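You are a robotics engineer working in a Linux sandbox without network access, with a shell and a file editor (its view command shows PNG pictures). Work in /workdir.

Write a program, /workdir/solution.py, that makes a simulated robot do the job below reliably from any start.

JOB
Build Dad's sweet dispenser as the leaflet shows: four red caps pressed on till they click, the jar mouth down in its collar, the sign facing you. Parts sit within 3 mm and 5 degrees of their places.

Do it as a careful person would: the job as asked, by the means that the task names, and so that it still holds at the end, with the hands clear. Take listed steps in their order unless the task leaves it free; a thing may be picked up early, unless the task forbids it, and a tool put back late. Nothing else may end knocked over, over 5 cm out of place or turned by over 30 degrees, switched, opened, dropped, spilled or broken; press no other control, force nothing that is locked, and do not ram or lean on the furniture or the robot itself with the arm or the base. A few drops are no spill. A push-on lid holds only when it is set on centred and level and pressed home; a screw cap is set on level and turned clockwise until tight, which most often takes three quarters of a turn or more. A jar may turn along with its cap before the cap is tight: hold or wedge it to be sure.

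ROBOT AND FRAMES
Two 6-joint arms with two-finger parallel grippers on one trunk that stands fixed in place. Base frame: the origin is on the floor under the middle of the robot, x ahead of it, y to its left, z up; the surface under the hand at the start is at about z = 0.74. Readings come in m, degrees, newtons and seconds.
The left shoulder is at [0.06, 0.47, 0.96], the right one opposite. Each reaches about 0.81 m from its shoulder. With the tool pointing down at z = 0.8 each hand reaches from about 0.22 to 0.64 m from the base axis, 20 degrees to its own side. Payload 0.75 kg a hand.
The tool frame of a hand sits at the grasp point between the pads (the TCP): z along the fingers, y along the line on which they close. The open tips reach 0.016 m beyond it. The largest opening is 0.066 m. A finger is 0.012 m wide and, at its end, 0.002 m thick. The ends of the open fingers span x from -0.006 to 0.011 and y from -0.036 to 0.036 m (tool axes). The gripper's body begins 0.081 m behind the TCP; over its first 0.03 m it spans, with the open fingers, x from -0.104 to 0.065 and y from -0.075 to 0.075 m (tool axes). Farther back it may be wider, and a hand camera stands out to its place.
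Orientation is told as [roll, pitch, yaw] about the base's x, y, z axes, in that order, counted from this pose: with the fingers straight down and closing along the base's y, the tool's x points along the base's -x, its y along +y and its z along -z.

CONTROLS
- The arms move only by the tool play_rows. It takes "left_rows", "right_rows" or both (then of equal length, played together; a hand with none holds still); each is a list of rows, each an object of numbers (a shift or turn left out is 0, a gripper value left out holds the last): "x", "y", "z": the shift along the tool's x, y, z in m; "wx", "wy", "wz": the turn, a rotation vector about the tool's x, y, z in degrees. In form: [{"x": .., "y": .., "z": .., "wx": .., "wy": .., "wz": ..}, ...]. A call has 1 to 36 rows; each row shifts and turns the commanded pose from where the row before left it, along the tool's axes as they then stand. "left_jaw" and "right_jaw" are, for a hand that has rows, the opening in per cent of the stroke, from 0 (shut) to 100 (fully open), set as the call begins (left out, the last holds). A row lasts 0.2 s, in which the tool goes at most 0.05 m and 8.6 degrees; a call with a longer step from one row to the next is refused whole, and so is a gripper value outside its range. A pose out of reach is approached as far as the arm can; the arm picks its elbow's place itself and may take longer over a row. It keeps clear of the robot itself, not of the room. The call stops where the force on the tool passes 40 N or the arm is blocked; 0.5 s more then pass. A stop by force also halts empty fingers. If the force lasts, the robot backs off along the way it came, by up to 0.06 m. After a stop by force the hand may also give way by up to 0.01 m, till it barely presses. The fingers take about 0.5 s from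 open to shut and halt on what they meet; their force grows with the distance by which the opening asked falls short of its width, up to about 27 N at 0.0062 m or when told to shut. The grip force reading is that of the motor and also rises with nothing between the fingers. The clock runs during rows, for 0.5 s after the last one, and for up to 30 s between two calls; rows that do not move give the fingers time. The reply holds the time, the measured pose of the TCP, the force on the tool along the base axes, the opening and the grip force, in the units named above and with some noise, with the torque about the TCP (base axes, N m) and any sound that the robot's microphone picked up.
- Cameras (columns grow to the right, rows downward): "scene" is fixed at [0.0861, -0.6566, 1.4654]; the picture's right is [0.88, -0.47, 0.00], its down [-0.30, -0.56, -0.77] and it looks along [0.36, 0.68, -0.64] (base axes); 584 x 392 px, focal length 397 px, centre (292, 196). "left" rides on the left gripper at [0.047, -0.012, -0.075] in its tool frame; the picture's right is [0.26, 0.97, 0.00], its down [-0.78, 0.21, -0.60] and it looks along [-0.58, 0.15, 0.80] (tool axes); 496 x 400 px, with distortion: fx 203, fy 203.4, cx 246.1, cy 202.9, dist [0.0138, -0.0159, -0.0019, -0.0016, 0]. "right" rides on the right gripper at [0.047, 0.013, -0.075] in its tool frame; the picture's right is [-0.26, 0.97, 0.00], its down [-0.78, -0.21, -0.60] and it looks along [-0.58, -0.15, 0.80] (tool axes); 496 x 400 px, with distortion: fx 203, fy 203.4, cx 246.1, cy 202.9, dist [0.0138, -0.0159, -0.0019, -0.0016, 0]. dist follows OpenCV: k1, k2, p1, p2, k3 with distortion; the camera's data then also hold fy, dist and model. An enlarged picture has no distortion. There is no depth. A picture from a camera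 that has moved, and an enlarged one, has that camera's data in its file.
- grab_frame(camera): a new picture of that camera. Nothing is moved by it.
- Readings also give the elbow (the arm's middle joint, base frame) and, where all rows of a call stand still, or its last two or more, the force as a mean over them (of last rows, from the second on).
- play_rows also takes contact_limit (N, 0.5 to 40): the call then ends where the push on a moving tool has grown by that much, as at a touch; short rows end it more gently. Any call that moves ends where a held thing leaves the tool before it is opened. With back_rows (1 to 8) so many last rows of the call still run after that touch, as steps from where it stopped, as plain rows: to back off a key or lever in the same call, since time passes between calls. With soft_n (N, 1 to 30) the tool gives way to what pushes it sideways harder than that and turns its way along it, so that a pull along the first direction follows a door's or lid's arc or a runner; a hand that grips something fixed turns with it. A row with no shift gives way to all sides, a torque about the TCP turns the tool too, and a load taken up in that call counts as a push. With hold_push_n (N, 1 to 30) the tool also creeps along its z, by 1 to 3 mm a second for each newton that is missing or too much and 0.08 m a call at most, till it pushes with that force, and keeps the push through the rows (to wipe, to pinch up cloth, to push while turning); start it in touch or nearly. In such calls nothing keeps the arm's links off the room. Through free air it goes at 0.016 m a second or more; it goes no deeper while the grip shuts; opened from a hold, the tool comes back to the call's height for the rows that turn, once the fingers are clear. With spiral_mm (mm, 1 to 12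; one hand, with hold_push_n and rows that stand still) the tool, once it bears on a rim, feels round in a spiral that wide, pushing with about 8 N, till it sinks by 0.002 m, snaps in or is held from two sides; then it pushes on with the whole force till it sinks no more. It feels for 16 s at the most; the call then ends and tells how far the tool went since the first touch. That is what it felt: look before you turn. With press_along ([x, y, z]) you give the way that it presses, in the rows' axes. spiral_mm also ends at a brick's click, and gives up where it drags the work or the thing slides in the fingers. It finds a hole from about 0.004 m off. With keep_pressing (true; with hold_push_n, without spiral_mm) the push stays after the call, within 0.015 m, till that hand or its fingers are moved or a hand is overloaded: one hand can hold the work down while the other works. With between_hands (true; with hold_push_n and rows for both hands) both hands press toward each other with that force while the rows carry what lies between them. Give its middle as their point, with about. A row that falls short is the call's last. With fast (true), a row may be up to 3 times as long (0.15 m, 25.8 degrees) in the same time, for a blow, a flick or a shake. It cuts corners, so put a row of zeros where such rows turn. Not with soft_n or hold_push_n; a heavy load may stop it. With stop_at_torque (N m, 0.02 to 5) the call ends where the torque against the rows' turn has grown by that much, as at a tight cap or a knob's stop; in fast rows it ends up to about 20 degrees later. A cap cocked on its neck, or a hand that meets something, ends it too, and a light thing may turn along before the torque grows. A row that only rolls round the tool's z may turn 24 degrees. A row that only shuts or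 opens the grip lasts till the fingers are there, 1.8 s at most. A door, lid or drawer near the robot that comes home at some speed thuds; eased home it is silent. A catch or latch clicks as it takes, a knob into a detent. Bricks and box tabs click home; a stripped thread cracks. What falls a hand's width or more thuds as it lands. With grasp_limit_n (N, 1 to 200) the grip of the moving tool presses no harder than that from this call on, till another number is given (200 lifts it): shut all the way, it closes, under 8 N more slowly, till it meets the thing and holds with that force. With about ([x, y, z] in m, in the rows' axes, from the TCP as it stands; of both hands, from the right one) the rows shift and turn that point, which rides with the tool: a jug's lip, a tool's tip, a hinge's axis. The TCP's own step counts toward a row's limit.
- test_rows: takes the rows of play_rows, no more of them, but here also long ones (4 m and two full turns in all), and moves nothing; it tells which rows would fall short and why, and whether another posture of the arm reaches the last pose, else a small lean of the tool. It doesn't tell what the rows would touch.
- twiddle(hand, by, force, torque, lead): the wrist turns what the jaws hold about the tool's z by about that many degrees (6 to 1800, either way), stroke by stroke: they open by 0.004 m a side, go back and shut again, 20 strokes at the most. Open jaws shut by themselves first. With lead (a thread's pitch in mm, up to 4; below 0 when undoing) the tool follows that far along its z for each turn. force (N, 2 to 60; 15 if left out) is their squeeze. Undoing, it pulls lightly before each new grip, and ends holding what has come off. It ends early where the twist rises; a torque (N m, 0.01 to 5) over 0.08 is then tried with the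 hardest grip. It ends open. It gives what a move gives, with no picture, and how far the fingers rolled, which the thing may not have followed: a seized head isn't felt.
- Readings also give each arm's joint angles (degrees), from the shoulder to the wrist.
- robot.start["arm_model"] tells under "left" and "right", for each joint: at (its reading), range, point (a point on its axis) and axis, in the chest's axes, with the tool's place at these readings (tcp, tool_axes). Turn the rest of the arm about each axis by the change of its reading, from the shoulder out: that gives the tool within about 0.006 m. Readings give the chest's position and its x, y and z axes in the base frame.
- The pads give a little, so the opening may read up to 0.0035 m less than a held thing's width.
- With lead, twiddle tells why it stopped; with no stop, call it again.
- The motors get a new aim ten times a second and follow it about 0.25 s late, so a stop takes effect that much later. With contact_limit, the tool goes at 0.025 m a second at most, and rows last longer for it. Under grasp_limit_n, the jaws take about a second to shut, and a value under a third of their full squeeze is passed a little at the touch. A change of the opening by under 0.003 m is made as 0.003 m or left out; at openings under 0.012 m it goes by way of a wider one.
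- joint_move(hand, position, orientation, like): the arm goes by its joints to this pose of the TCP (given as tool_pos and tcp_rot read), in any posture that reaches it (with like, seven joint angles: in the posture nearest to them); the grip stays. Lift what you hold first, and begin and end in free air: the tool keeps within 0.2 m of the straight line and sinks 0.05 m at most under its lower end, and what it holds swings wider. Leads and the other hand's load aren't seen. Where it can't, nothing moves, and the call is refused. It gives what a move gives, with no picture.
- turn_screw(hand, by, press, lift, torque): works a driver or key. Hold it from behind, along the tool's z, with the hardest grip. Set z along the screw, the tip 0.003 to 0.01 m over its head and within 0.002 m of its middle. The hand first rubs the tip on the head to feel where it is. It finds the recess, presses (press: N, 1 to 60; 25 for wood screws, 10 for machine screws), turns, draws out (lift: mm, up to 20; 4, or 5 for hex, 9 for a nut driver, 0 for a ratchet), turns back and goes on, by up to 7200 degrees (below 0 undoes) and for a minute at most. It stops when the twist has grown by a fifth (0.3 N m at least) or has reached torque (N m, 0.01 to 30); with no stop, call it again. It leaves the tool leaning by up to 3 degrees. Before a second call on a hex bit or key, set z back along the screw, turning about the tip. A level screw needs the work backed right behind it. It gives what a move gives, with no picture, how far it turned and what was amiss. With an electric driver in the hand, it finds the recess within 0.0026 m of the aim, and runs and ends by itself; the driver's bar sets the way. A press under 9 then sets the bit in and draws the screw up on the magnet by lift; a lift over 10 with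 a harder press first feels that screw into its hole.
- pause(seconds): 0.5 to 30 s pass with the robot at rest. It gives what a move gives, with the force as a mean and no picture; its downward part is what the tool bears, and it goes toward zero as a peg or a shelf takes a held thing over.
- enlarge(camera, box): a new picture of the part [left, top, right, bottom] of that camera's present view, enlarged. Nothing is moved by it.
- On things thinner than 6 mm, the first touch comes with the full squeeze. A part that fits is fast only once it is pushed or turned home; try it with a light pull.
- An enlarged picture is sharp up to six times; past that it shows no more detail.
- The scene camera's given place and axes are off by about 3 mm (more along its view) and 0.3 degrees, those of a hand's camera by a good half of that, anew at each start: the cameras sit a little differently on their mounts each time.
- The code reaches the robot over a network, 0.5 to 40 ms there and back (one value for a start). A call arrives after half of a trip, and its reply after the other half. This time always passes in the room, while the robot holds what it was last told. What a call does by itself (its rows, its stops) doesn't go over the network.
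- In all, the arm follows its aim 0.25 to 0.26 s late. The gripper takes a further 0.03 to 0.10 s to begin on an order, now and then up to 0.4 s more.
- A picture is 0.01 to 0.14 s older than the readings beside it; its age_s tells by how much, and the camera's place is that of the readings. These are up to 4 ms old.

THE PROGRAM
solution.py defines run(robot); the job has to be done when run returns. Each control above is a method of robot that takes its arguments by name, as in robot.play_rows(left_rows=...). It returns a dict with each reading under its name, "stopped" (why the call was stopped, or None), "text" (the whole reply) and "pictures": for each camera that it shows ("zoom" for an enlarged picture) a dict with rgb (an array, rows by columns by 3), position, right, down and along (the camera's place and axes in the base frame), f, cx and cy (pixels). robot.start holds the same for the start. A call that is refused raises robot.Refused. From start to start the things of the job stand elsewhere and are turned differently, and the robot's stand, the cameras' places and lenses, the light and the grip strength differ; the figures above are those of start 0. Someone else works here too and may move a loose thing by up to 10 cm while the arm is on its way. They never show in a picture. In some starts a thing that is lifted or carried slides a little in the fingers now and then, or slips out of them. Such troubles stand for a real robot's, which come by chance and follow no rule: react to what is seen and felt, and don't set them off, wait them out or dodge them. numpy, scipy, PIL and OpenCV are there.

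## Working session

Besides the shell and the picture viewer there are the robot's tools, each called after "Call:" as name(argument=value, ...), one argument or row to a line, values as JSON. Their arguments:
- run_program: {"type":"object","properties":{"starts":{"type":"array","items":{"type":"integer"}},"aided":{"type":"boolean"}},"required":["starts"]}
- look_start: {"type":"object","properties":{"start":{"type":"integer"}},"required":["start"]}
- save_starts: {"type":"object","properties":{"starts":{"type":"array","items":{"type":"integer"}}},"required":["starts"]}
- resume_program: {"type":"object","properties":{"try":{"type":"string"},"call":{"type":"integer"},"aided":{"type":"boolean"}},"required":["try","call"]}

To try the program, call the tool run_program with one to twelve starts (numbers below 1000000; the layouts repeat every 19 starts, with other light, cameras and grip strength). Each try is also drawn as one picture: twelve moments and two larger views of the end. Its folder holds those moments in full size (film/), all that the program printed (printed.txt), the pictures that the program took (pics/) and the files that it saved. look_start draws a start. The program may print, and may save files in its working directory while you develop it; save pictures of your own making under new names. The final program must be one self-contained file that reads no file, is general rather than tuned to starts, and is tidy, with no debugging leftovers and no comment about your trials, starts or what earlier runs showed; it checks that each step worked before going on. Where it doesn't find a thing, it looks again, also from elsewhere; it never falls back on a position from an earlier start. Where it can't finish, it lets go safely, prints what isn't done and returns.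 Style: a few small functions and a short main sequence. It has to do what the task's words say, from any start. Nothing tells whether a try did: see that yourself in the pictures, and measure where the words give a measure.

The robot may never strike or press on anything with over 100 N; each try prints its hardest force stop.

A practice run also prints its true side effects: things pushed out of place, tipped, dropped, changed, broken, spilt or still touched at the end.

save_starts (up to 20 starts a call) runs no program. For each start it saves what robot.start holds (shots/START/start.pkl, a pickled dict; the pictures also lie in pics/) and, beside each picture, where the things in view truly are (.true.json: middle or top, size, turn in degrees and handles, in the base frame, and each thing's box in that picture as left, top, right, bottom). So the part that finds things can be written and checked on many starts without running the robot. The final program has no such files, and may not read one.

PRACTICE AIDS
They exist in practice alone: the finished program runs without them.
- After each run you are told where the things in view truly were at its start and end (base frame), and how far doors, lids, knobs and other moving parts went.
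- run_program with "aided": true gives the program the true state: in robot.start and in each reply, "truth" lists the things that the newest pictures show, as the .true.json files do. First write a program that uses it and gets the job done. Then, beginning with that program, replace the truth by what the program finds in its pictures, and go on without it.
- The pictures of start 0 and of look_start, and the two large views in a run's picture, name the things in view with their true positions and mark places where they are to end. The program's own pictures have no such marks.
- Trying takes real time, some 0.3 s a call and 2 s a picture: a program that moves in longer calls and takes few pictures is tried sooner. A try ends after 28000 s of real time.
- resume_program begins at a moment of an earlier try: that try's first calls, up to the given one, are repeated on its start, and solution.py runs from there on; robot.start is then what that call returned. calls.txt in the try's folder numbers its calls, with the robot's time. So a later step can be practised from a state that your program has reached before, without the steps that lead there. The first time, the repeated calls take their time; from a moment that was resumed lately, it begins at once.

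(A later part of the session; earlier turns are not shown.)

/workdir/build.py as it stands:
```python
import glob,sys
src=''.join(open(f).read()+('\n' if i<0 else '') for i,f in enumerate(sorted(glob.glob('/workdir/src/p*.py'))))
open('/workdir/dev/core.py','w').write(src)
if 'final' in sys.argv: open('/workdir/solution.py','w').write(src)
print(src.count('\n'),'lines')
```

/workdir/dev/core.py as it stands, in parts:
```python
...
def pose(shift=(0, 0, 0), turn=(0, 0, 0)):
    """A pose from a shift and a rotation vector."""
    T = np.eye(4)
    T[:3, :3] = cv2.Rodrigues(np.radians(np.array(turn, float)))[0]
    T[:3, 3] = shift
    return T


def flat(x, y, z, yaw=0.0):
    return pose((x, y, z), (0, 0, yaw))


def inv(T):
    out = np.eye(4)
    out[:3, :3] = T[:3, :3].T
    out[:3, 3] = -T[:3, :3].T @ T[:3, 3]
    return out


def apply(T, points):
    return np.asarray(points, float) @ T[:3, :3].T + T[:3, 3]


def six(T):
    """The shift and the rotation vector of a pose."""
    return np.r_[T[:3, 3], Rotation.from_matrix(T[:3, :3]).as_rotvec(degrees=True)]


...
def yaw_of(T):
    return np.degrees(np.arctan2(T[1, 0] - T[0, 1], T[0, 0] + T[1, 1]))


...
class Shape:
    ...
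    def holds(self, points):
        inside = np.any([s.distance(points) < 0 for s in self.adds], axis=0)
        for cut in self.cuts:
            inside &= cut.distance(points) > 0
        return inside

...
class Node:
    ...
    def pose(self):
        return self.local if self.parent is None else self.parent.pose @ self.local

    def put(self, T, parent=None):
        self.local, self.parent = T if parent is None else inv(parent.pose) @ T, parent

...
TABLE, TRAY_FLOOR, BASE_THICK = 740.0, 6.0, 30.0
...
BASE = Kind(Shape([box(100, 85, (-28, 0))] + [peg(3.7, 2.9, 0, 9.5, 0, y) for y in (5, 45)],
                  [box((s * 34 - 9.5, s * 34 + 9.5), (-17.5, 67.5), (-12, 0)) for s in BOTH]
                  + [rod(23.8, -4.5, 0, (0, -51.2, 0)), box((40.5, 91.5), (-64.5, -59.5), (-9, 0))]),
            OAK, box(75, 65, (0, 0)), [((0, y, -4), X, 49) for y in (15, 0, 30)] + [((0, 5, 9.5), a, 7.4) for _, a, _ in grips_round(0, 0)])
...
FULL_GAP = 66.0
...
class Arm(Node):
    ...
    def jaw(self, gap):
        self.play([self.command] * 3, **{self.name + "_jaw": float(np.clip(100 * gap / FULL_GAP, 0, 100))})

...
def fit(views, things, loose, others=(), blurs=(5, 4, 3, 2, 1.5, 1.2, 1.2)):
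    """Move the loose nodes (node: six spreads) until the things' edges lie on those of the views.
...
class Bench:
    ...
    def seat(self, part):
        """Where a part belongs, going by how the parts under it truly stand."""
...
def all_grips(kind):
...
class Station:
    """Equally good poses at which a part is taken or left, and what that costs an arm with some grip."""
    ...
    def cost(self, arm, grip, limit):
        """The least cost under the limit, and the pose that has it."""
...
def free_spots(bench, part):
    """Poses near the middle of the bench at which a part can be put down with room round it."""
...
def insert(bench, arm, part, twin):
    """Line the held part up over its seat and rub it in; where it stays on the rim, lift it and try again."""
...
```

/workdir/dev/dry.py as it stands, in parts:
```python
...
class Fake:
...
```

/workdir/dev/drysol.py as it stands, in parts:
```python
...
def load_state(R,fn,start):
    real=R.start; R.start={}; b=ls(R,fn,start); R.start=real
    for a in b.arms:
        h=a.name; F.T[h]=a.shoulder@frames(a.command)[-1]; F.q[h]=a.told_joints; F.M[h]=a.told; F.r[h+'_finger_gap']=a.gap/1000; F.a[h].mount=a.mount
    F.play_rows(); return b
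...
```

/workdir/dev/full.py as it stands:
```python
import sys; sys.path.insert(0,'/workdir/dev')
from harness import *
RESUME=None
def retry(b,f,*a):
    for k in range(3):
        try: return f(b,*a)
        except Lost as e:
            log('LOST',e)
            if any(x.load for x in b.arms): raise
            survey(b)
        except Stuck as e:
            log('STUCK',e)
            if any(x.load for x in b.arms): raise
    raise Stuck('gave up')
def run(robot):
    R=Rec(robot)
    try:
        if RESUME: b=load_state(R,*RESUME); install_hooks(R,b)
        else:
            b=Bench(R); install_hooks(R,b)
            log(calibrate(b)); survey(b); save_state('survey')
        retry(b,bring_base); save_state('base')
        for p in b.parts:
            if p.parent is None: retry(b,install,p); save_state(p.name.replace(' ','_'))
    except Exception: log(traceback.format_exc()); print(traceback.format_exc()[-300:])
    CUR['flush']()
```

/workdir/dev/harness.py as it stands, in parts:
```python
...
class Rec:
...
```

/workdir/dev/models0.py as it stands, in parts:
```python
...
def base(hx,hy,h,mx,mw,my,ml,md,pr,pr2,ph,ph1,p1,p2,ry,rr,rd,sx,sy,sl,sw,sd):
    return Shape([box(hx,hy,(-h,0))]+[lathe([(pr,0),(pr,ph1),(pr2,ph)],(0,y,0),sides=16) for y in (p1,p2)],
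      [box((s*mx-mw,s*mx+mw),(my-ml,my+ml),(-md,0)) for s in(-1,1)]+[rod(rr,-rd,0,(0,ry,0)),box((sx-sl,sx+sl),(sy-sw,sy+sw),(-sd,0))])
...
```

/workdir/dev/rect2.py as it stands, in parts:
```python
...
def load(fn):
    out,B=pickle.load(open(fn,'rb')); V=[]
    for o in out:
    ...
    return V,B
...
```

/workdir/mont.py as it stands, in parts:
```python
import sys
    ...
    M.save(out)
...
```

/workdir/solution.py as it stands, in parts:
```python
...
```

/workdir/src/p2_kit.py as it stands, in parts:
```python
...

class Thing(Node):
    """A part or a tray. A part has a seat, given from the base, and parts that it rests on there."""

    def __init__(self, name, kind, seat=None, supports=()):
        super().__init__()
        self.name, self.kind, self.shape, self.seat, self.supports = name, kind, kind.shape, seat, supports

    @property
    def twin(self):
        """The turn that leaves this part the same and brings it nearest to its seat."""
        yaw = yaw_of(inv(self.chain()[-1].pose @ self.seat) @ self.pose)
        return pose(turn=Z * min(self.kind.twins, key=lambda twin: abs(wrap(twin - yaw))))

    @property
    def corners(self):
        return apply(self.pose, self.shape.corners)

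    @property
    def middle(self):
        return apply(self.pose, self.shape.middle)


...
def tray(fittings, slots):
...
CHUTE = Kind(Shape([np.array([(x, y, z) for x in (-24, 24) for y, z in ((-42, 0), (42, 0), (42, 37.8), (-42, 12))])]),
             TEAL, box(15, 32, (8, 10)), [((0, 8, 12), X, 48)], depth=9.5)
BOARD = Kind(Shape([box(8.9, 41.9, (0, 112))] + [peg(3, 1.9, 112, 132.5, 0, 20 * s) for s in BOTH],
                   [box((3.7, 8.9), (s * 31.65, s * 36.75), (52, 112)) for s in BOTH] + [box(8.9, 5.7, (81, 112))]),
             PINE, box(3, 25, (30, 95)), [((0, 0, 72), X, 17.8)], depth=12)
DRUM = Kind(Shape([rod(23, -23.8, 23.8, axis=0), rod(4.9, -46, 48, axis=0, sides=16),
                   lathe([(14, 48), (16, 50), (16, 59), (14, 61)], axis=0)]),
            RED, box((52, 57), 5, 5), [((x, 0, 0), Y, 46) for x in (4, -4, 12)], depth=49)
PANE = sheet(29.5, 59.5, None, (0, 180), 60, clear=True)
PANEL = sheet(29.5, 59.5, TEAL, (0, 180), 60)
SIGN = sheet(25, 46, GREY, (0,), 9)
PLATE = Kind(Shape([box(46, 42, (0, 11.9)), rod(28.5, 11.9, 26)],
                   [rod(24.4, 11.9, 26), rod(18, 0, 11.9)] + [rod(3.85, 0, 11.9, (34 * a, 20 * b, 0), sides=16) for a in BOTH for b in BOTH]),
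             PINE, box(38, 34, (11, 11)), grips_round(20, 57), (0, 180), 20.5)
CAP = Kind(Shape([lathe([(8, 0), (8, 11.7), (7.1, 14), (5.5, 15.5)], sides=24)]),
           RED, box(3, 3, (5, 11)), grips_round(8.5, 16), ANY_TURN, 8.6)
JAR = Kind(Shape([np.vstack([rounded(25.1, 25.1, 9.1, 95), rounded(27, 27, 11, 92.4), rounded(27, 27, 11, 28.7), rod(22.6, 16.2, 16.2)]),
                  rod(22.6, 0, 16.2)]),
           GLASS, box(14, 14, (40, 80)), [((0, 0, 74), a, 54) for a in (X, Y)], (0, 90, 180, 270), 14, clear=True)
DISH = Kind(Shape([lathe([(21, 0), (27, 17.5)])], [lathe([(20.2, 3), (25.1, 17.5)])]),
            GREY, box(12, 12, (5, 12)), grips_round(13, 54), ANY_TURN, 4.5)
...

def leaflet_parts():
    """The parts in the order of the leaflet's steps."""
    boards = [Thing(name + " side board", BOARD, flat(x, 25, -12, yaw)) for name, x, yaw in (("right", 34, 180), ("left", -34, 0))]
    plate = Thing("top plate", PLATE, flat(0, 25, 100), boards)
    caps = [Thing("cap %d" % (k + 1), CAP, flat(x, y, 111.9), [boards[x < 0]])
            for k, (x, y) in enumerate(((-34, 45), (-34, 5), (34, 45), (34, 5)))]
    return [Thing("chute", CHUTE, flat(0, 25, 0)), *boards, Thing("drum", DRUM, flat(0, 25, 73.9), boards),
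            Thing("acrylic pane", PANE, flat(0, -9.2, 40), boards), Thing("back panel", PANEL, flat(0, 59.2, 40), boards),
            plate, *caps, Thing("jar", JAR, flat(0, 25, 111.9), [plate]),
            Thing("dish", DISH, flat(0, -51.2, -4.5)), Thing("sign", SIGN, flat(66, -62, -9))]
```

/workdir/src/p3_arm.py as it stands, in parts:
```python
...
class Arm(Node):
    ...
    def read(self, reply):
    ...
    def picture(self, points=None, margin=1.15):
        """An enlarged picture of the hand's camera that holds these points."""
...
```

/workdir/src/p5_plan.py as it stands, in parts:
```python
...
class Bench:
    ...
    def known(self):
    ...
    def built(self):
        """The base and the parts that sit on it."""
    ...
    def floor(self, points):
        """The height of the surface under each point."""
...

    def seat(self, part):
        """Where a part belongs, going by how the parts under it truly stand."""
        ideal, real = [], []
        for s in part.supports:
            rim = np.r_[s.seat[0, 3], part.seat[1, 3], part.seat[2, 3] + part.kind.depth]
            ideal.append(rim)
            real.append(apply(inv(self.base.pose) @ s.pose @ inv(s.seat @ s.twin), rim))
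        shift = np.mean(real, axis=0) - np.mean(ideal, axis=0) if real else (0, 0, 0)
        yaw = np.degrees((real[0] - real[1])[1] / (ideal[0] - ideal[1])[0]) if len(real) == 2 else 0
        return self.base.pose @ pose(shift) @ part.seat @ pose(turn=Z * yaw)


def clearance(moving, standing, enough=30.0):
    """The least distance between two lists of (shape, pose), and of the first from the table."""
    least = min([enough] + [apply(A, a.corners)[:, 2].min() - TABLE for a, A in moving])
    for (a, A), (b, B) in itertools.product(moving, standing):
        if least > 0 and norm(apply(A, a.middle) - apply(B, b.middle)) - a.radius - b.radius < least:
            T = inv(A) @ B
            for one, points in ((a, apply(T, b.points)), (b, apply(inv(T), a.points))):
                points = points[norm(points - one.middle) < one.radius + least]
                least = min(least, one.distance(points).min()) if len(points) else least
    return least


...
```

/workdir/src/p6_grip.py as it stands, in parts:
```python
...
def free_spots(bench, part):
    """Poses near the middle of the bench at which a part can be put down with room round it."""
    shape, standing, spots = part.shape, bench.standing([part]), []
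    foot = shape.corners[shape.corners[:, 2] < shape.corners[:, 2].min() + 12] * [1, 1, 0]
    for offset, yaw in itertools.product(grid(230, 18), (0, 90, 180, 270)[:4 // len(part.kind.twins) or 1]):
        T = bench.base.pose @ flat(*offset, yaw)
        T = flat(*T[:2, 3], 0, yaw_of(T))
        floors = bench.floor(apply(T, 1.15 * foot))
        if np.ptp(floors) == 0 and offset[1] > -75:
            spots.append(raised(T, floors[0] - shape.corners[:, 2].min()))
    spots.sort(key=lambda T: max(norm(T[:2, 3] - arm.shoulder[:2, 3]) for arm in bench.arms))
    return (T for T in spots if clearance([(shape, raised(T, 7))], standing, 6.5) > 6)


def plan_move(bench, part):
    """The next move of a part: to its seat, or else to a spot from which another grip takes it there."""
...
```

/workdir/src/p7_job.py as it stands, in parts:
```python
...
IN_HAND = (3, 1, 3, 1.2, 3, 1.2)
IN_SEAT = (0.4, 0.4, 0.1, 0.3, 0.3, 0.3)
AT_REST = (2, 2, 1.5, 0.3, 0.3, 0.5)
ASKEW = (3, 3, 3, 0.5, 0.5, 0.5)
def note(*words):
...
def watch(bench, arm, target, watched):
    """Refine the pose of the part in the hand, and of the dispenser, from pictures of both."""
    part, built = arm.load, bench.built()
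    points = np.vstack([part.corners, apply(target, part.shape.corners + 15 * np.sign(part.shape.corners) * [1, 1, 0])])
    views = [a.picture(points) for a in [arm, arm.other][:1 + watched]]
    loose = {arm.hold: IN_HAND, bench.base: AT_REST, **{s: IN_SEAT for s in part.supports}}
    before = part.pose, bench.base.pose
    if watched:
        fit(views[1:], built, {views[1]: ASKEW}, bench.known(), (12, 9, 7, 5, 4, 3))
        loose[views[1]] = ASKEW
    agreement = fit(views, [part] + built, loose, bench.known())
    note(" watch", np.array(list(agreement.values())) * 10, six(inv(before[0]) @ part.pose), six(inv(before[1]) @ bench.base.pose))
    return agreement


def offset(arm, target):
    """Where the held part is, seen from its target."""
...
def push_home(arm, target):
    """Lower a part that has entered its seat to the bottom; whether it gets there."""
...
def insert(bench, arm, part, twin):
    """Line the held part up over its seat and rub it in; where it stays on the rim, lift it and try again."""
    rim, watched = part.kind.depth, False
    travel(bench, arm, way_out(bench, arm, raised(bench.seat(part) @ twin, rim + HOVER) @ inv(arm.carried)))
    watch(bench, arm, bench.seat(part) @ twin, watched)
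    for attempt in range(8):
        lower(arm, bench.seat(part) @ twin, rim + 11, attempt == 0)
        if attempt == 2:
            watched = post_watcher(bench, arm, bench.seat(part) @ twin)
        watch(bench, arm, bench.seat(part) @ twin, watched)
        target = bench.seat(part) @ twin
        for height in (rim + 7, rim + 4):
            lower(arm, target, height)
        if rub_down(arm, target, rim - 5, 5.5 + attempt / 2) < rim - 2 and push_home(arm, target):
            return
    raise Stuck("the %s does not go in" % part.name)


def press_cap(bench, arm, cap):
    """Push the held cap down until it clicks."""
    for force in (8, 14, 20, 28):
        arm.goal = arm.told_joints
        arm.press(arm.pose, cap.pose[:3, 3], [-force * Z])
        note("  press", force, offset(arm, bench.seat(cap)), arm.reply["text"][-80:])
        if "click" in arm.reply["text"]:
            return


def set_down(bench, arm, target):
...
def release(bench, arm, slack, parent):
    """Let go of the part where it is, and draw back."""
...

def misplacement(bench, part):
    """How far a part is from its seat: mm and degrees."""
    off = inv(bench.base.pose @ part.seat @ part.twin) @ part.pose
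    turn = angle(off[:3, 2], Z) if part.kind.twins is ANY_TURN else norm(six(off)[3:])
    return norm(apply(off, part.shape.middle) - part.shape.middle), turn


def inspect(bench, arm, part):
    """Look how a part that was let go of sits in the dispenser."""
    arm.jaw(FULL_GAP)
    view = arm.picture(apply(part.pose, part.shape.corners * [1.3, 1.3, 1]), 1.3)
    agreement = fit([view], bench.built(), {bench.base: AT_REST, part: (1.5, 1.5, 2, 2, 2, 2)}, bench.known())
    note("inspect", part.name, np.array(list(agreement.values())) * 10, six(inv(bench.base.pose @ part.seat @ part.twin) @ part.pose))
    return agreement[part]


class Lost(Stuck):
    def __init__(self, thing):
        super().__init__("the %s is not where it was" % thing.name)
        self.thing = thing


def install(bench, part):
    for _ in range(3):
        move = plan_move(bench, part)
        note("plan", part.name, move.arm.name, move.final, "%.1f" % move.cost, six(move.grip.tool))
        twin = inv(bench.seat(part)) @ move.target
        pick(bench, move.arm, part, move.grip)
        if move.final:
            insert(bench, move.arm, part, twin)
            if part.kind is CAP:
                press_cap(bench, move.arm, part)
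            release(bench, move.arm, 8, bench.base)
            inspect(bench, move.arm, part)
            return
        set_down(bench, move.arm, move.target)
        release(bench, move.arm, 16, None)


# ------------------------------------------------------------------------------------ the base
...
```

```bash
cd /workdir/runs/027_start1 && grep -v " find " log.txt | cut -c1-170 | head -200
```

```text
== state base call 119 time 259.8 259.8 cpu 1
#119 plan right side board left False 9.7 [   0.     3.    83.   127.3 -127.3    0. ]
#126 grasp right side board [ 0.5 -1.3  1.   0.1  0.1  0.1]
#127  gap 17.3 17.8 [ 0.1  0.7 -0.2]
#132  watch [9.1 9.3 9.8] [ 0.  -0.4  0.1 -0.2  0.5 -0.3] [ 0.8  0.1 -0.3  0.  -0.2  0. ]
#133   lower 10.0 [-1.9 -0.7 12.   0.1  0.3 -0.2]
#134   lower 4.0 [-1.5 -0.5  4.5 -0.1  0.3 -0.1]
#135   lower -3.0 [-2.3 -1.6  2.3 -0.4  0.5 -0.2]
#138 plan right side board left True 5.7 [   0.     9.4   78.5  104.1 -104.1   37.9]
#146 grasp right side board [ 0.9  1.5 -0.5 -0.2  0.   0.1]
#147  gap 17.5 17.8 [-0.1  0.5 -0.2]
#150  watch [9.3 9.1 8.9] [ 2.  -1.5  0.8  0.  -1.1 -0.2] [-0.9 -0.4  0.9  0.1  0.1 -0. ]
#151   lower 23.0 [ 2.7 -1.6 21.   0.5 -0.1  0.5]
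#152  watch [9.2 9.6 9.4] [ 0.5  0.4 -0.   0.2 -0.2 -0. ] [-0.3  0.  -0.1  0.1 -0.2  0. ]
#153   lower 19.0 [-2.5  3.8 17.5 -0.2 -0.1 -0.4]
#154   lower 16.0 [ 0.5 -0.5 16.9 -0.1 -0.   0.1]
#155   rub 7.0 [ 1.8 -1.7  7.4  0.2  0.3  0.3]
#156   rub -4.0 [ 1.1 -2.2  0.3 -0.2  0.3  0.2]
#161 inspect right side board [9.7 9.8 6.6] [ 0.2 -1.4 -1.4 -0.3  0.4 -3.1]
== state right_side_board call 161 time 345.1 259.8 cpu 4
#161 plan left side board left True 1.5 [   0.    -6.6   81.3 -116.4 -116.4  -20.5]
#167 grasp left side board [-0.1  0.4  0.4 -0.2 -0.1 -0.1]
#168  gap 17.5 17.8 [ 0.6  0.3 -0.3]
#171  watch [9.1 9.5 7.7 8.7] [-1.5  1.3  1.2 -0.2  0.6  0.1] [ 0.6 -0.4  1.1  0.1  0.2 -0.1]
#172   lower 23.0 [-1.2  2.8 25.2  0.2 -0.   0.2]
#173  watch [9.1 9.6 8.  8.8] [ 0.  -0.   0.1 -0.   0.  -0. ] [ 0.4  0.1 -0.3 -0.2  0.5 -0.1]
#174   lower 19.0 [-0.8 -0.3 17.5 -0.   0.2 -0.1]
#175   lower 16.0 [-1.4 -1.9 14.3 -0.2  0.5  0.1]
#176   rub 7.0 [-1.4  1.9  7.5 -0.3 -0.5  0.6]
#177   rub -4.0 [-1.6  1.5 -1.  -0.2 -0.3  0.4]
#182 inspect left side board [8.6 9.6 7.8 9.5] [-0.2 -0.2 -0.4 -0.4 -0.2  0.1]
== state left_side_board call 182 time 387.6 259.8 cpu 5
#182 plan drum left True 5.0 [  5.4   0.    9.3 177.3   0.   31.3]
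#190 grasp drum [ 1.2 -0.2  0.8 -0.  -0.  -0.1]
#191  gap 44.4 46 [0.2 0.6 0.2]
#194  watch [8.3 9.3 4.4 9.2 0. ] [ 0.1  0.5  0.7  0.3  0.2 -0.5] [-0.3 -0.9  0.7  0.2  0.3  0.5]
#195   lower 60.0 [-3.3  1.3 58.3  0.2  0.4 -0.1]
#196  watch [8.2 9.4 9.2 9.6 8.1] [-0.   0.1  0.2  0.1 -0.  -0. ] [ 0.   0.5  0.4 -0.1  0.1 -0.2]
#197   lower 56.0 [ 0.3  1.3 57.9  0.2 -0.2  0.4]
#198   lower 53.0 [-0.2  0.7 53.8  0.1 -0.   0.4]
#199   rub 44.0 [-0.3 -0.4 42.5 -0.3 -0.1 -0.2]
#200   rub 22.5 [-0.4  0.5 23.  -0.2 -0.4 -0.2]
#201   rub 3.0 [-0.3  0.5  3.2 -0.2 -0.4 -0.1]
#202   rub -4.0 [ 0.4  1.  -0.  -0.  -0.4 -0.1]
#207 inspect drum [9.3 9.4 9.3 8.5 8.4] [ 0.5  1.3 -0.9  0.1 -0.5 -0.7]
== state drum call 207 time 443.2 259.8 cpu 6
#207 plan acrylic pane right True 4.4 [ -8.1   0.   61.5 173.9   0.  -46.6]
#214 grasp acrylic pane [ 0.2  0.6  0.7 -0.1 -0.1 -0. ]
#215  gap 2.9 4 [0.9 0.3 0.3]
#218  watch [9.1 9.6 8.6 8.4 9.5 8.7] [ 0.2  0.8  1.6  0.1 -0.3 -0.1] [-0.1 -0.6 -1.5 -0.1 -0.7  0.1]
#219   lower 71.0 [ 0.2  2.2 71.7  0.1  0.2 -0.2]
#220  watch [9.1 9.2 9.  8.8 9.6 7.5] [-0.1 -0.   0.4  0.1  0.   0. ] [ 0.1  0.2  0.5 -0.1 -0.2 -0.2]
#221   lower 67.0 [ 0.6  1.5 66.9 -0.1  0.1 -0. ]
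#222   lower 64.0 [ 1.5  0.4 62.6 -0.2 -0.2 -0.2]
#223   rub 55.0 [ 1.3 -1.8 53.4 -0.1 -0.4  0.3]
#224   rub 33.4 [-0.1 -1.2 33.2 -0.  -0.1  0.1]
#225   rub 13.2 [ 0.  -1.1 13.6 -0.  -0.2  0.3]
#226   rub -4.0 [-1.  -0.3  0.4  0.3  0.1  0.3]
#231 inspect acrylic pane [8.7 9.5 8.7 9.3 3.3 9.5] [-1.2 -1.4  0.1 -1.6  1.5  0.5]
== state acrylic_pane call 231 time 448.4 499.0 cpu 8
#231 plan back panel right True 12.3 [ -8.1   0.   61.5 173.9   0.  -46.6]
#237 grasp back panel [ 0.1 -0.1 -0.5  0.1  0.2 -0.1]
#238  gap 2.9 4 [-0.1  0.1 -0.3]
#241  watch [9.5 9.  9.3 0.  9.  2.8 8.5] [-0.5  0.8 -0.7 -0.4 -0.8  0. ] [-0.4 -0.3 -0.2 -0.1 -0.1 -0.2]
#242   lower 71.0 [ 2.8  0.9 68.8  0.2 -0.1 -0.2]
#243  watch [8.5 0.  3.1 9.4 8.7 9.3 4.9] [ 0.   0.  -0.6 -0.2 -0.7 -0. ] [-0.5 -1.1  0.4  0.3  0.1  0.2]
#244   lower 67.0 [ 0.3 -0.4 67.2 -0.1 -0.   0.3]
#245   lower 64.0 [ 0.6 -0.6 64.1 -0.2 -0.2  0.1]
#246   rub 55.0 [ 0.3 -1.2 52.4 -0.1 -0.5  0.2]
#247   rub 32.4 [-2.2 -0.5 31.9  0.3  0.1  0.1]
#248   rub 11.9 [-2.1 -0.  11.8  0.2 -0.1  0.1]
#249   rub -4.0 [-1.9 -0.  -1.4  0.2  0.2  0.1]
#254 inspect back panel [9.1 0.  9.4 8.2 6.4 0.6 9.4] [-2.1  2.4 -3.6 -0.3  0.2  0.5]
== state back_panel call 254 time 448.4 547.2 cpu 9
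#254 plan top plate right True 6.4 [   7.8   -2.1   28.   -19.6 -148.9   -5.3]
#259 grasp top plate [-0.1  0.3 -0.1  0.1 -0.3 -0.2]
#260  gap 55.4 57 [-0.7 -0.3 -0.5]
#263  watch [9.9 0.  4.4 0.  3.6 8.8 7.2 0. ] [-1.1 -0.5  0.5 -0.2  0.2 -0.1] [ 0.4 -0.4  0.7  0.  -0.   0.2]
#264   lower 31.5 [-0.8  0.8 32.4 -0.1  0.   0. ]
#265  watch [9.9 9.7 8.1 7.8 2.6 9.3 5.6 0. ] [ 0.  0.  0. -0. -0.  0.] [-1.  -0.5  0.9 -0.3  0.   0.1]
#266   lower 27.5 [ 0.4  0.3 28.   0.1 -0.2 -0.1]
#267   lower 24.5 [ 0.3 -0.4 23.4 -0.   0.   0.2]
#268   rub 15.5 [-0.  -1.5 15.9  0.  -0.2  0.3]
#269   rub -4.0 [-0.5 -0.9 -0.2  0.3 -0.   0.3]
#274 inspect top plate [9.6 0.  9.1 9.2 9.3 0.  0.  9.9] [ 1.2  1.9 -1.4 -1.  -0.1 -0.1]
== state top_plate call 274 time 448.4 592.1 cpu 11
STUCK no grip takes the cap 1 to its place
STUCK no grip takes the cap 1 to its place
STUCK no grip takes the cap 1 to its place
Traceback (most recent call last):
  File "solution.py", line 24, in run
    if p.parent is None: retry(b,install,p); save_state(p.name.replace(' ','_'))
                         ~~~~~^^^^^^^^^^^^^
  File "solution.py", line 14, in retry
    raise Stuck('gave up')
core.Stuck: gave up
```

```bash
cd /workdir
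cp -r src src_bak_027; cd runs/027_start1; python3 /workdir/mont.py 2 0.75 v/161.jpg v/220.jpg v/231.jpg v/254.jpg v/265.jpg v/274.jpg
```

```text
(no output)
```

View /tmp/m.png

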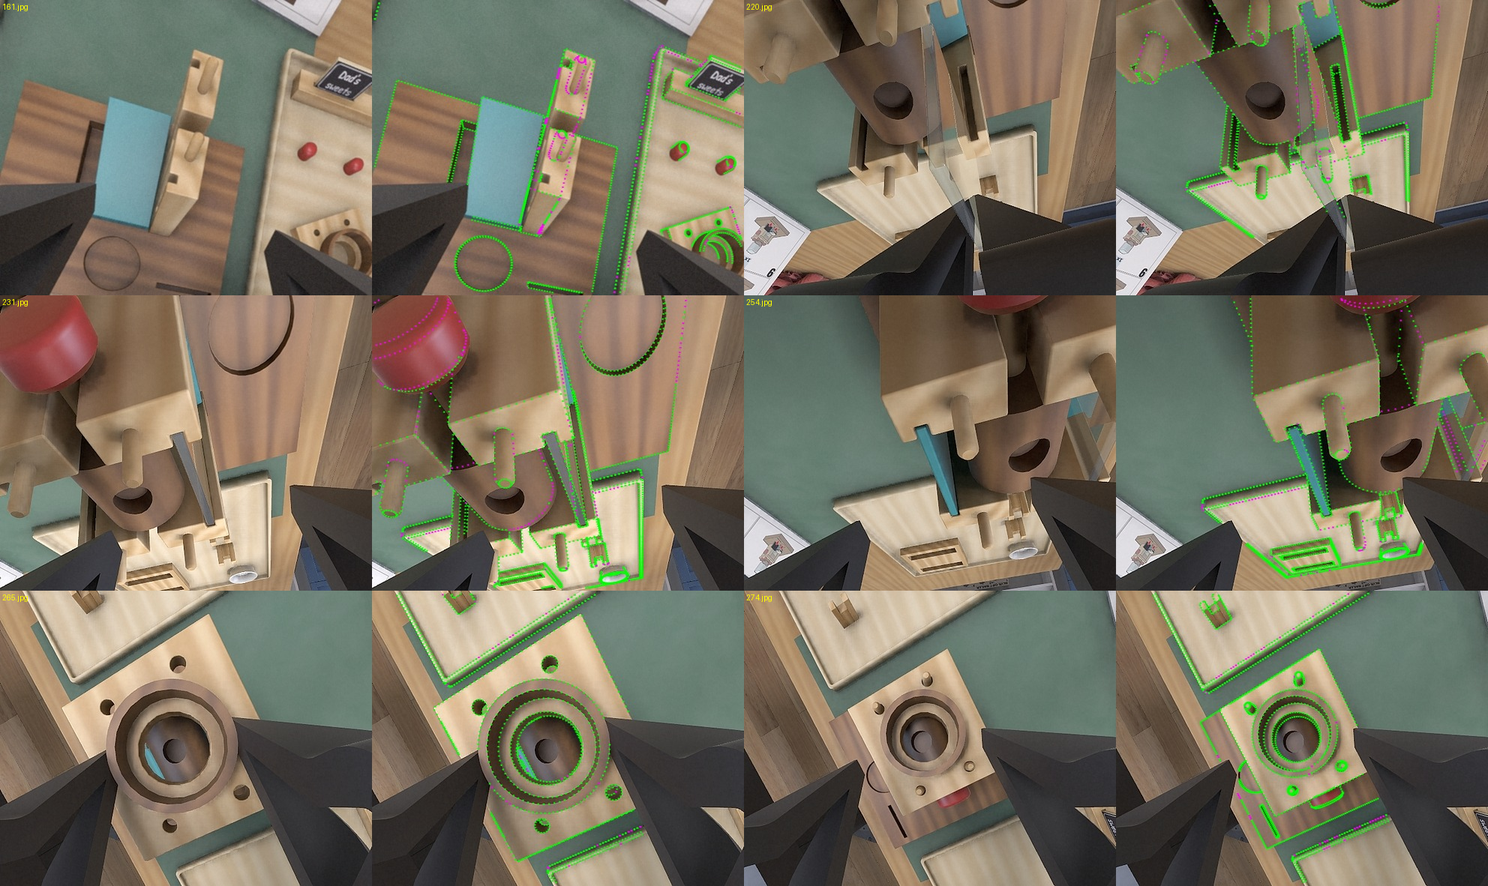

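```bash
cd /workdir && python3 - <<'E'
s=open('/workdir/src/p5_plan.py').read()
a=s.index("    def seat(self, part):"); b=s.index("def clearance(")
s=s[:a]+'''    def seat(self, part):
        return self.base.pose @ part.seat


'''+s[b:]
open('/workdir/src/p5_plan.py','w').write(s)
s=open('/workdir/src/p2_kit.py').read()
a=s.index("class Thing(Node):"); b=s.index("    @property\n    def corners")
s=s[:a]+'''class Thing(Node):
    """A part, the base or a tray. A part has a seat, given from the base."""

    def __init__(self, name, kind, seat=None):
        super().__init__()
        self.name, self.kind, self.shape, self.seat = name, kind, kind.shape, seat

'''+s[b:]
a=s.index("def leaflet_parts")
s=s[:a]+'''def leaflet_parts():
    """The parts in the order of the leaflet's steps."""
    caps = [Thing("cap %d" % (k + 1), CAP, flat(x, y, 111.9)) for k, (x, y) in enumerate(((-34, 45), (-34, 5), (34, 45), (34, 5)))]
    return [Thing("chute", CHUTE, flat(0, 25, 0)), Thing("right side board", BOARD, flat(34, 25, -12, 180)),
            Thing("left side board", BOARD, flat(-34, 25, -12)), Thing("drum", DRUM, flat(0, 25, 73.9)),
            Thing("acrylic pane", PANE, flat(0, -9.2, 40)), Thing("back panel", PANEL, flat(0, 59.2, 40)),
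            Thing("top plate", PLATE, flat(0, 25, 100)), *caps, Thing("jar", JAR, flat(0, 25, 111.9)),
            Thing("dish", DISH, flat(0, -51.2, -4.5)), Thing("sign", SIGN, flat(66, -62, -9))]
'''
open('/workdir/src/p2_kit.py','w').write(s)
s=open('/workdir/src/p7_job.py').read()
s=s.replace("loose = {arm.hold: IN_HAND, bench.base: AT_REST, **{s: IN_SEAT for s in part.supports}}","loose = {arm.hold: IN_HAND, bench.base: AT_REST}")
s=s.replace("IN_SEAT = (0.4, 0.4, 0.1, 0.3, 0.3, 0.3)\n","")
a=s.index("def misplacement"); b=s.index("class Lost")
s=s[:a]+'''def inspect(bench, arm, part):
    """Look how a part that was let go of sits in the dispenser."""
    arm.jaw(FULL_GAP)
    view = arm.picture(apply(part.pose, part.shape.corners * [1.3, 1.3, 1]), 1.3)
    agreement = fit([view], bench.built(), {bench.base: AT_REST}, bench.known())
    seat = part.local
    again = fit([view], bench.built(), {bench.base: AT_REST, part: (1.5, 1.5, 2, 2, 2, 2)}, bench.known())
    note("inspect", part.name, np.array(list(agreement.values())) * 10, again[part] * 10, six(inv(seat) @ part.local))
    part.local = seat
    return agreement[part]


'''+s[b:]
s=s.replace("""            if part.kind is CAP:
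                press_cap(bench, move.arm, part)
            release(bench, move.arm, 8, bench.base)
""","""            release(bench, move.arm, 8, bench.base)
            part.local = part.seat @ twin
""")
s=s.replace("< rim - 2 and push_home(arm, target):","< rim - 2 and (press_cap if part.kind is CAP else push_home)(arm, target):")
s=s.replace('''def press_cap(bench, arm, cap):''','''def press_cap(arm, target):''').replace("cap.pose[:3, 3], [-force","arm.load.pose[:3, 3], [-force").replace("offset(arm, bench.seat(cap)), arm.reply[\"text\"][-80:])","offset(arm, target), [k for k in arm.reply if 'sound' in k])")
s=s.replace("""        if "click" in arm.reply["text"]:
            return
""","""        if "click" in arm.reply["text"]:
            return True
    return True
""")
open('/workdir/src/p7_job.py','w').write(s)
E
python3 build.py; sed 's#^RESUME=None#RESUME=("/workdir/runs/027_start1/state_top_plate.pkl",1)#; s#install_hooks(R,b)$#install_hooks(R,b); [setattr(p,"local",p.seat) for p in b.parts if p.parent is b.base]#' dev/full.py > solution.py; python3 dev/drysol.py | tail -5; grep -n "plan" /tmp/dry/log.txt
```

```text
1502 lines
                         ~~~~~^^^^^^^^^^^^^
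  File "/workdir/solution.py", line 14, in retry
    raise Stuck('gave up')
core.Stuck: gave up
```

```bash
cd /workdir && cat > /tmp/c.py <<'E'
import sys; sys.path.insert(0,'/workdir/dev')
from dry import *
F=Fake(1); R=Rec(F); R.start={}
b=load_state(R,'/workdir/runs/027_start1/state_top_plate.pkl',1); [setattr(p,"local",p.seat) for p in b.parts if p.parent is b.base]
print(six(b.base.pose))
for p in b.parts[7:11]:
    print(p.name,six(p.pose))
    grips,seat=all_grips(p.kind),b.seat(p)
    seats=Station(b,p,[seat@pose(turn=Z*t) for t in p.kind.twins],p.kind.depth+HOVER,8,85); src=Station(b,p,[p.pose],35,16)
    for arm in b.arms:
        print(arm.name,'seat',[ '%.0f'%seats.cost(arm,g,99)[0] for g in grips[:11]],'src',min(src.cost(arm,g,99)[0] for g in grips))
    sp=list(itertools.islice(free_spots(b,p),24)); print(np.array([apply(inv(b.base.pose),T[:3,3]) for T in sp]).round().T)
E
python3 /tmp/c.py
```

```text
[400.   16.2 772.1   0.4  -0.8 -89.8]
cap 1 [ 515.3 -162.   746.    -0.     0.     0. ]
left seat ['5', '4', '4', '4', '7', '12', '6', '4', '3', '3', '4'] src 99
right seat ['99', '99', '99', '99', '99', '99', '99', '99', '99', '99', '99'] src 0.8754797097045128
[[  -0.   18.   -0.   18.   36. -126.   -0.  -18. -126.   18.   36.   54. -126.   -0.  -18.  -36.   36.   18.   54.   72. -126.  -18.   -0. -126.]
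 [ -54.  108.  108.  126.  108.  -72.  126.  108.  -54.  144.  126.  108.  -36.  144.  126.  108.  144.  162.  126.  108.  -18.  144.  162.   -0.]
 [  -1.  -34.  -34.  -34.  -34.  -31.  -34.  -34.  -31.  -34.  -34.  -34.  -31.  -34.  -34.  -33.  -34.  -34.  -34.  -34.  -31.  -34.  -34.  -32.]]
cap 2 [ 515.1 -282.7  746.     0.    -0.    -0. ]
left seat ['5', '4', '2', '1', '2', '5', '2', '1', '2', '3', '4'] src 99
right seat ['99', '99', '99', '99', '99', '99', '99', '99', '99', '99', '99'] src 0.9666423740291376
[[  -0.   18.   -0.   18.   36. -126.   -0.  -18. -126.   18.   36.   54. -126.   -0.  -18.  -36.   36.   18.   54.   72. -126.  -18.   -0. -126.]
 [ -54.  108.  108.  126.  108.  -72.  126.  108.  -54.  144.  126.  108.  -36.  144.  126.  108.  144.  162.  126.  108.  -18.  144.  162.   -0.]
 [  -1.  -34.  -34.  -34.  -34.  -31.  -34.  -34.  -31.  -34.  -34.  -34.  -31.  -34.  -34.  -33.  -34.  -34.  -34.  -34.  -31.  -34.  -34.  -32.]]
cap 3 [ 516.4 -221.8  746.    -0.     0.    -0. ]
left seat ['99', '99', '99', '7', '99', '99', '99', '99', '99', '99', '99'] src 99
right seat ['6', '6', '6', '9', '99', '99', '99', '8', '5', '5', '5'] src 0.9037267963987059
[[  -0.   18.   -0.   18.   36. -126.   -0.  -18. -126.   18.   36.   54. -126.   -0.  -18.  -36.   36.   18.   54.   72. -126.  -18.   -0. -126.]
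 [ -54.  108.  108.  126.  108.  -72.  126.  108.  -54.  144.  126.  108.  -36.  144.  126.  108.  144.  162.  126.  108.  -18.  144.  162.   -0.]
 [  -1.  -34.  -34.  -34.  -34.  -31.  -34.  -34.  -31.  -34.  -34.  -34.  -31.  -34.  -34.  -33.  -34.  -34.  -34.  -34.  -31.  -34.  -34.  -32.]]
cap 4 [ 487.9 -322.8  746.     0.    -0.    -0. ]
left seat ['99', '99', '99', '13', '99', '99', '99', '12', '99', '99', '99'] src 99
right seat ['5', '4', '2', '2', '4', '14', '4', '2', '2', '3', '4'] src 1.077161104395483
[[  -0.   18.   -0.   18.   36. -126.   -0.  -18. -126.   18.   36.   54. -126.   -0.  -18.  -36.   36.   18.   54.   72. -126.  -18.   -0. -126.]
 [ -54.  108.  108.  126.  108.  -72.  126.  108.  -54.  144.  126.  108.  -36.  144.  126.  108.  144.  162.  126.  108.  -18.  144.  162.   -0.]
 [  -1.  -34.  -34.  -34.  -34.  -31.  -34.  -34.  -31.  -34.  -34.  -34.  -31.  -34.  -34.  -33.  -34.  -34.  -34.  -34.  -31.  -34.  -34.  -32.]]
```

```bash
cd /workdir && python3 - <<'E'
s=open('/workdir/src/p5_plan.py').read()
s=s.replace('''    def seat(self, part):
        return self.base.pose @ part.seat
''','''    def seat(self, part):
        return self.base.pose @ part.seat

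    def level_base(self):
        """Forget the slight tilt and height by which close looks make up for the errors of one posture."""
        self.base.put(flat(*self.base.pose[:2, 3], TABLE + BASE_THICK, yaw_of(self.base.pose)))
''')
open('/workdir/src/p5_plan.py','w').write(s)
s=open('/workdir/src/p6_grip.py').read()
s=s.replace("""        floors = bench.floor(apply(T, 1.15 * foot))
        if np.ptp(floors) == 0 and offset[1] > -75:
""","""        floors, under = bench.floor(apply(T, wide)), apply(flat(*offset, yaw), wide) - Z
        if np.ptp(floors) == 0 and offset[1] > -75 and (floors[0] < TABLE + BASE_THICK or BASE.shape.holds(under).all()):
""")
s=s.replace("""* [1, 1, 0]
    for offset, yaw""","""* [1, 1, 0]
    wide = np.vstack([foot + 4 * np.sign(foot), foot / 2])
    for offset, yaw""")
open('/workdir/src/p6_grip.py','w').write(s)
s=open('/workdir/src/p7_job.py').read()
s=s.replace("""    for _ in range(3):
        move = plan_move(bench, part)""","""    for _ in range(3):
        bench.level_base()
        move = plan_move(bench, part)""")
open('/workdir/src/p7_job.py','w').write(s)
E
python3 build.py; python3 dev/drysol.py | tail -5; grep -n "plan" /tmp/dry/log.txt; sed -i 's/^print(six(b.base.pose))/b.level_base()/' /tmp/c.py; python3 /tmp/c.py | head -6
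```

```text
1508 lines
                         ~~~~~^^^^^^^^^^^^^
  File "/workdir/solution.py", line 14, in retry
    raise Stuck('gave up')
core.Stuck: gave up

2:#274 plan cap 1 right False 13.1 [  -0.3    1.    19.9 -137.6  105.6   12. ]
cap 1 [ 515.3 -162.   746.    -0.     0.     0. ]
left seat ['5', '4', '4', '5', '7', '15', '7', '4', '3', '3', '4'] src 99
right seat ['99', '99', '99', '99', '99', '99', '99', '99', '99', '99', '99'] src 0.8754797097045128
[[ 36. -36.  54. -36. -54. -36.  72. -54.  72. -72. -54.  72. -72. -72.  72. -72.  72.  18. -72.  72.   0.  18. -72.  36.]
 [-36. -72. -36. -54. -72. -36. -36. -54. -18. -72. -36.   0. -54. -36.  18. -18.  36. 108.   0.  54. 108. 126.  18. 108.]
 [  0.   0.   0.   0.   0.   0.   0.   0.   0.   0.   0.   0.   0.   0.   0.   0.   0. -30.   0.   0. -30. -30.   0. -30.]]
```

```bash
cd /workdir && grep -n "STUCK" -B3 /tmp/dry/log.txt | head -12 | cut -c1-200
```

```text
6-#288   lower 10.0 [-0.  0. 10. -0. -0. -0.]
7-#289   lower 4.0 [ 0. -0.  4. -0. -0. -0.]
8-#290   lower -3.0 [ 0. -0. -3. -0. -0. -0.]
9:STUCK no grip takes the cap 1 to its place
10:STUCK no grip takes the cap 1 to its place
11:STUCK no grip takes the cap 1 to its place
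```

```bash
cd /workdir && python3 - <<'E'
s=open('/workdir/src/p7_job.py').read()
s=s.replace("""        release(bench, move.arm, 16, None)
""","""        release(bench, move.arm, 16, None)
        part.put(flat(*part.pose[:2, 3], move.target[2, 3], yaw_of(part.pose)))
""")
open('/workdir/src/p7_job.py','w').write(s)
E
python3 build.py; python3 dev/drysol.py | tail -5; grep -n "plan" /tmp/dry/log.txt
```

```text
1509 lines
#491   lower 13.0 [-0. -0. 13. -0. -0.  0.]
#492   rub 4.0 [-0. -0.  4. -0. -0.  0.]
#493   rub -4.0 [ 0. -0. -4. -0.  0.  0.]
#498 inspect sign [9. 9. 9. 9. 9. 9. 9. 9. 9. 9. 9. 9. 9. 9. 9.] 9.0 [0. 0. 0. 0. 0. 0.]
== state sign call 498 time 0.0 0.0 cpu 32
2:#274 plan cap 1 right False 13.1 [  -0.3    1.    19.9 -137.6  105.6   12. ]
9:#293 plan cap 1 left True 5.8 [   0.    -6.6   17.8 -116.4 -116.4  -20.5]
24:#319 plan cap 2 right False 10.5 [   0.    -4.9   18.8 -122.  -122.   -10.7]
31:#340 plan cap 2 left True 2.7 [  -1.7   -6.4   17.8 -131.9 -101.2  -23.3]
46:#366 plan cap 3 right False 15.6 [  -1.     0.    19.9 -179.3    0.    15.7]
53:#385 plan cap 3 right True 8.2 [   8.1   -0.    16.5   -0.  -150.    -0. ]
68:#410 plan cap 4 right True 6.6 [ -0.7  -0.7  19.9 162.2  67.2 -14.2]
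83:#434 plan jar right True 5.3 [   0.    -9.4   80.5 -104.1 -104.1  -37.9]
95:#454 plan dish left True 2.8 [   7.     4.    21.    39.  -145.5   10.4]
107:#476 plan sign right True 1.7 [   6.6    0.    46.3   -0.  -160.    -0. ]
```

Call:
resume_program(
  try="runs/027_start1",
  call=274,
)

```text
start 1: the program ran to its end; ended at 880 s after 93 calls; force stops 0; side effects: none; picture: runs/028_start1/film.png
truly, at the start (base frame, m): oak dispenser base middle [0.553, 0.0, 0.759], turned -90.0 degrees; sweet chute middle [0.545, 0.225, 0.765], turned -90.0 degrees; grooved side board middle [0.545, 0.34, 0.816], turned -90.0 degrees; grooved side board middle [0.545, 0.41, 0.816], turned -90.0 degrees; dosing drum middle [0.399, 0.257, 0.773], turned -90.0 degrees; dispenser panel middle [0.58, -0.27, 0.78], turned -90.0 degrees; acrylic pane middle [0.58, -0.362, 0.78], turned -90.0 degrees; collared top plate middle [0.402, -0.218, 0.759], turned 30.0 degrees; upturned glass jar middle [0.419, -0.362, 0.793], turned -16.0 degrees; sweet dish middle [0.383, 0.409, 0.755], turned -122.0 degrees; chalkboard sign middle [0.58, -0.178, 0.773], turned -90.0 degrees; dowel cap middle [0.51, -0.162, 0.754], turned -90.0 degrees; dowel cap middle [0.483, -0.322, 0.754], turned -179.0 degrees; dowel cap middle [0.51, -0.222, 0.754], turned -90.0 degrees; dowel cap middle [0.51, -0.282, 0.754], turned -90.0 degrees; fittings tray middle [0.475, -0.27, 0.751], turned -90.0 degrees
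truly, at the end (base frame, m): oak dispenser base middle [0.396, 0.015, 0.759], turned -90.0 degrees; sweet chute middle [0.421, 0.015, 0.789], turned -90.0 degrees; grooved side board middle [0.421, 0.049, 0.824], turned -90.0 degrees; grooved side board middle [0.421, -0.019, 0.824], turned 90.0 degrees; dosing drum middle [0.42, 0.008, 0.844], turned -90.0 degrees; acrylic pane middle [0.387, 0.015, 0.84], turned -90.0 degrees; collared top plate middle [0.421, 0.015, 0.883], turned -90.0 degrees; upturned glass jar middle [0.419, -0.362, 0.793], turned -16.0 degrees; sweet dish middle [0.383, 0.409, 0.755], turned -122.0 degrees; chalkboard sign middle [0.58, -0.178, 0.773], turned -90.0 degrees; dowel cap middle [0.51, -0.162, 0.754], turned -90.0 degrees; dowel cap middle [0.483, -0.322, 0.754], turned -179.0 degrees; dowel cap middle [0.51, -0.222, 0.754], turned -90.0 degrees; dowel cap middle [0.51, -0.282, 0.754], turned -90.0 degrees; woodwork tray middle [0.474, 0.31, 0.759], turned -90.0 degrees
e_state(p.name.replace(' ','_'))
                         ~~~~~^^^^^^^^^^^^^
  File "solution.py", line 10, in retry
    survey(b)
    ~~~~~~^^^
  File "/workdir/dev/core.py", line 1065, in survey
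    raise Stuck("the %s is not to be found" % missing[0].name)
core.Stuck: the base is not to be found
```

```bash
cd /workdir/runs/028_start1 && grep -v " find " log.txt | sed -E 's/(watch|inspect [a-z0-9 ]*) \[([0-9. ]{4})[^]]*\]/\1 \2/' | cut -c1-170 | head -200
```

```text
== state base call 274 time 592.1 592.1 cpu 1
#274 plan cap 1 right False 13.1 [  -0.3    1.    19.9 -137.6  105.6   12. ]
LOST the cap 1 is not where it was
Traceback (most recent call last):
  File "solution.py", line 6, in retry
    try: return f(b,*a)
                ~^^^^^^
  File "/workdir/dev/core.py", line 1432, in install
    pick(bench, move.arm, part, move.grip)
    ~~~~^^^^^^^^^^^^^^^^^^^^^^^^^^^^^^^^^^
  File "/workdir/dev/core.py", line 1284, in pick
    grasp(bench, arm, part, grip, min(FULL_GAP, grip.width + 16))
    ~~~~~^^^^^^^^^^^^^^^^^^^^^^^^^^^^^^^^^^^^^^^^^^^^^^^^^^^^^^^^
  File "/workdir/dev/core.py", line 1268, in grasp
    raise Lost(thing)
core.Lost: the cap 1 is not where it was

During handling of the above exception, another exception occurred:

Traceback (most recent call last):
  File "solution.py", line 24, in run
    if p.parent is None: retry(b,install,p); save_state(p.name.replace(' ','_'))
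                         ~~~~~^^^^^^^^^^^^^
  File "solution.py", line 10, in retry
    survey(b)
    ~~~~~~^^^
  File "/workdir/dev/core.py", line 1065, in survey
    raise Stuck("the %s is not to be found" % missing[0].name)
core.Stuck: the base is not to be found
```

```bash
cd /workdir
cd runs/028_start1; ls v/*.jpg | head -30 | tr '\n' ' '; grep " find " log.txt | cut -c1-150 | head -20; python3 /workdir/mont.py 1 1.0 $(ls v/*.jpg | head -1)
```

```text
v/278.jpg v/281.jpg v/283.jpg v/285.jpg v/288.jpg v/290.jpg v/292.jpg v/295.jpg v/297.jpg v/299.jpg v/301.jpg v/303.jpg v/305.jpg v/307.jpg v/309.jpg v/311.jpg v/314.jpg v/316.jpg v/318.jpg v/321.jpg v/323.jpg v/325.jpg v/328.jpg v/330.jpg v/332.jpg v/335.jpg v/337.jpg v/339.jpg v/342.jpg v/344.jpg #285   find woodwork tray 0.97 [478.2 310.  741.6  -0.2   0.6 -90.3] [0.  9.7 9.7 9.7]
#285   find dish 0.86 [387.5 409.2 747.3   0.1  -0.1   0.6] [0.  8.6 8.6 8.6]
#292   find fittings tray 0.99 [ 481.1 -270.7  741.2   -0.2    0.1  -90. ] [0.  9.9 9.9 9.9]
#292   find sign 0.93 [ 584.7 -178.1  750.7   -0.2    0.1  -90. ] [0.  9.3 9.3]
#292   find cap 1 0.85 [ 515.5 -161.8  746.1    0.    -0.     0. ] [0.  8.4 8.4 8.5]
#292   find cap 2 0.85 [ 515.3 -282.2  746.     0.    -0.    -0. ] [0.  8.4 8.3 8.5]
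#292   find cap 3 0.86 [ 515.5 -222.   746.    -0.     0.    -0. ] [0.  8.4 8.6 8.6]
#292   find cap 4 0.84 [ 488.3 -322.4  746.1    0.    -0.    -0.1] [0.  8.2 8.2 8.4]
#292   find jar 0.94 [ 425.2 -362.4  744.3    0.2   -0.2   74. ] [0.  9.4 9.4 9.3]
#299   find base 0.58 [400.3  15.  770.9  -0.1  -0.1 -89.9] [0.  5.8]
#299   find base 0.58 [400.3  14.9 770.5  -0.2  -0.  -90. ] [0.  5.8 5.8]
#305   find base 0.00 False [0.]
#305   find base 0.00 False [0. 0.]
#311   find base 0.00 False [0.]
#311   find base 0.00 False [0.]
#318   find base 0.00 False [0.]
#318   find base 0.00 False [0.]
#325   find base 0.00 False [0.]
#325   find base 0.00 False [0.]
#332   find base 0.00 False [0.]
```

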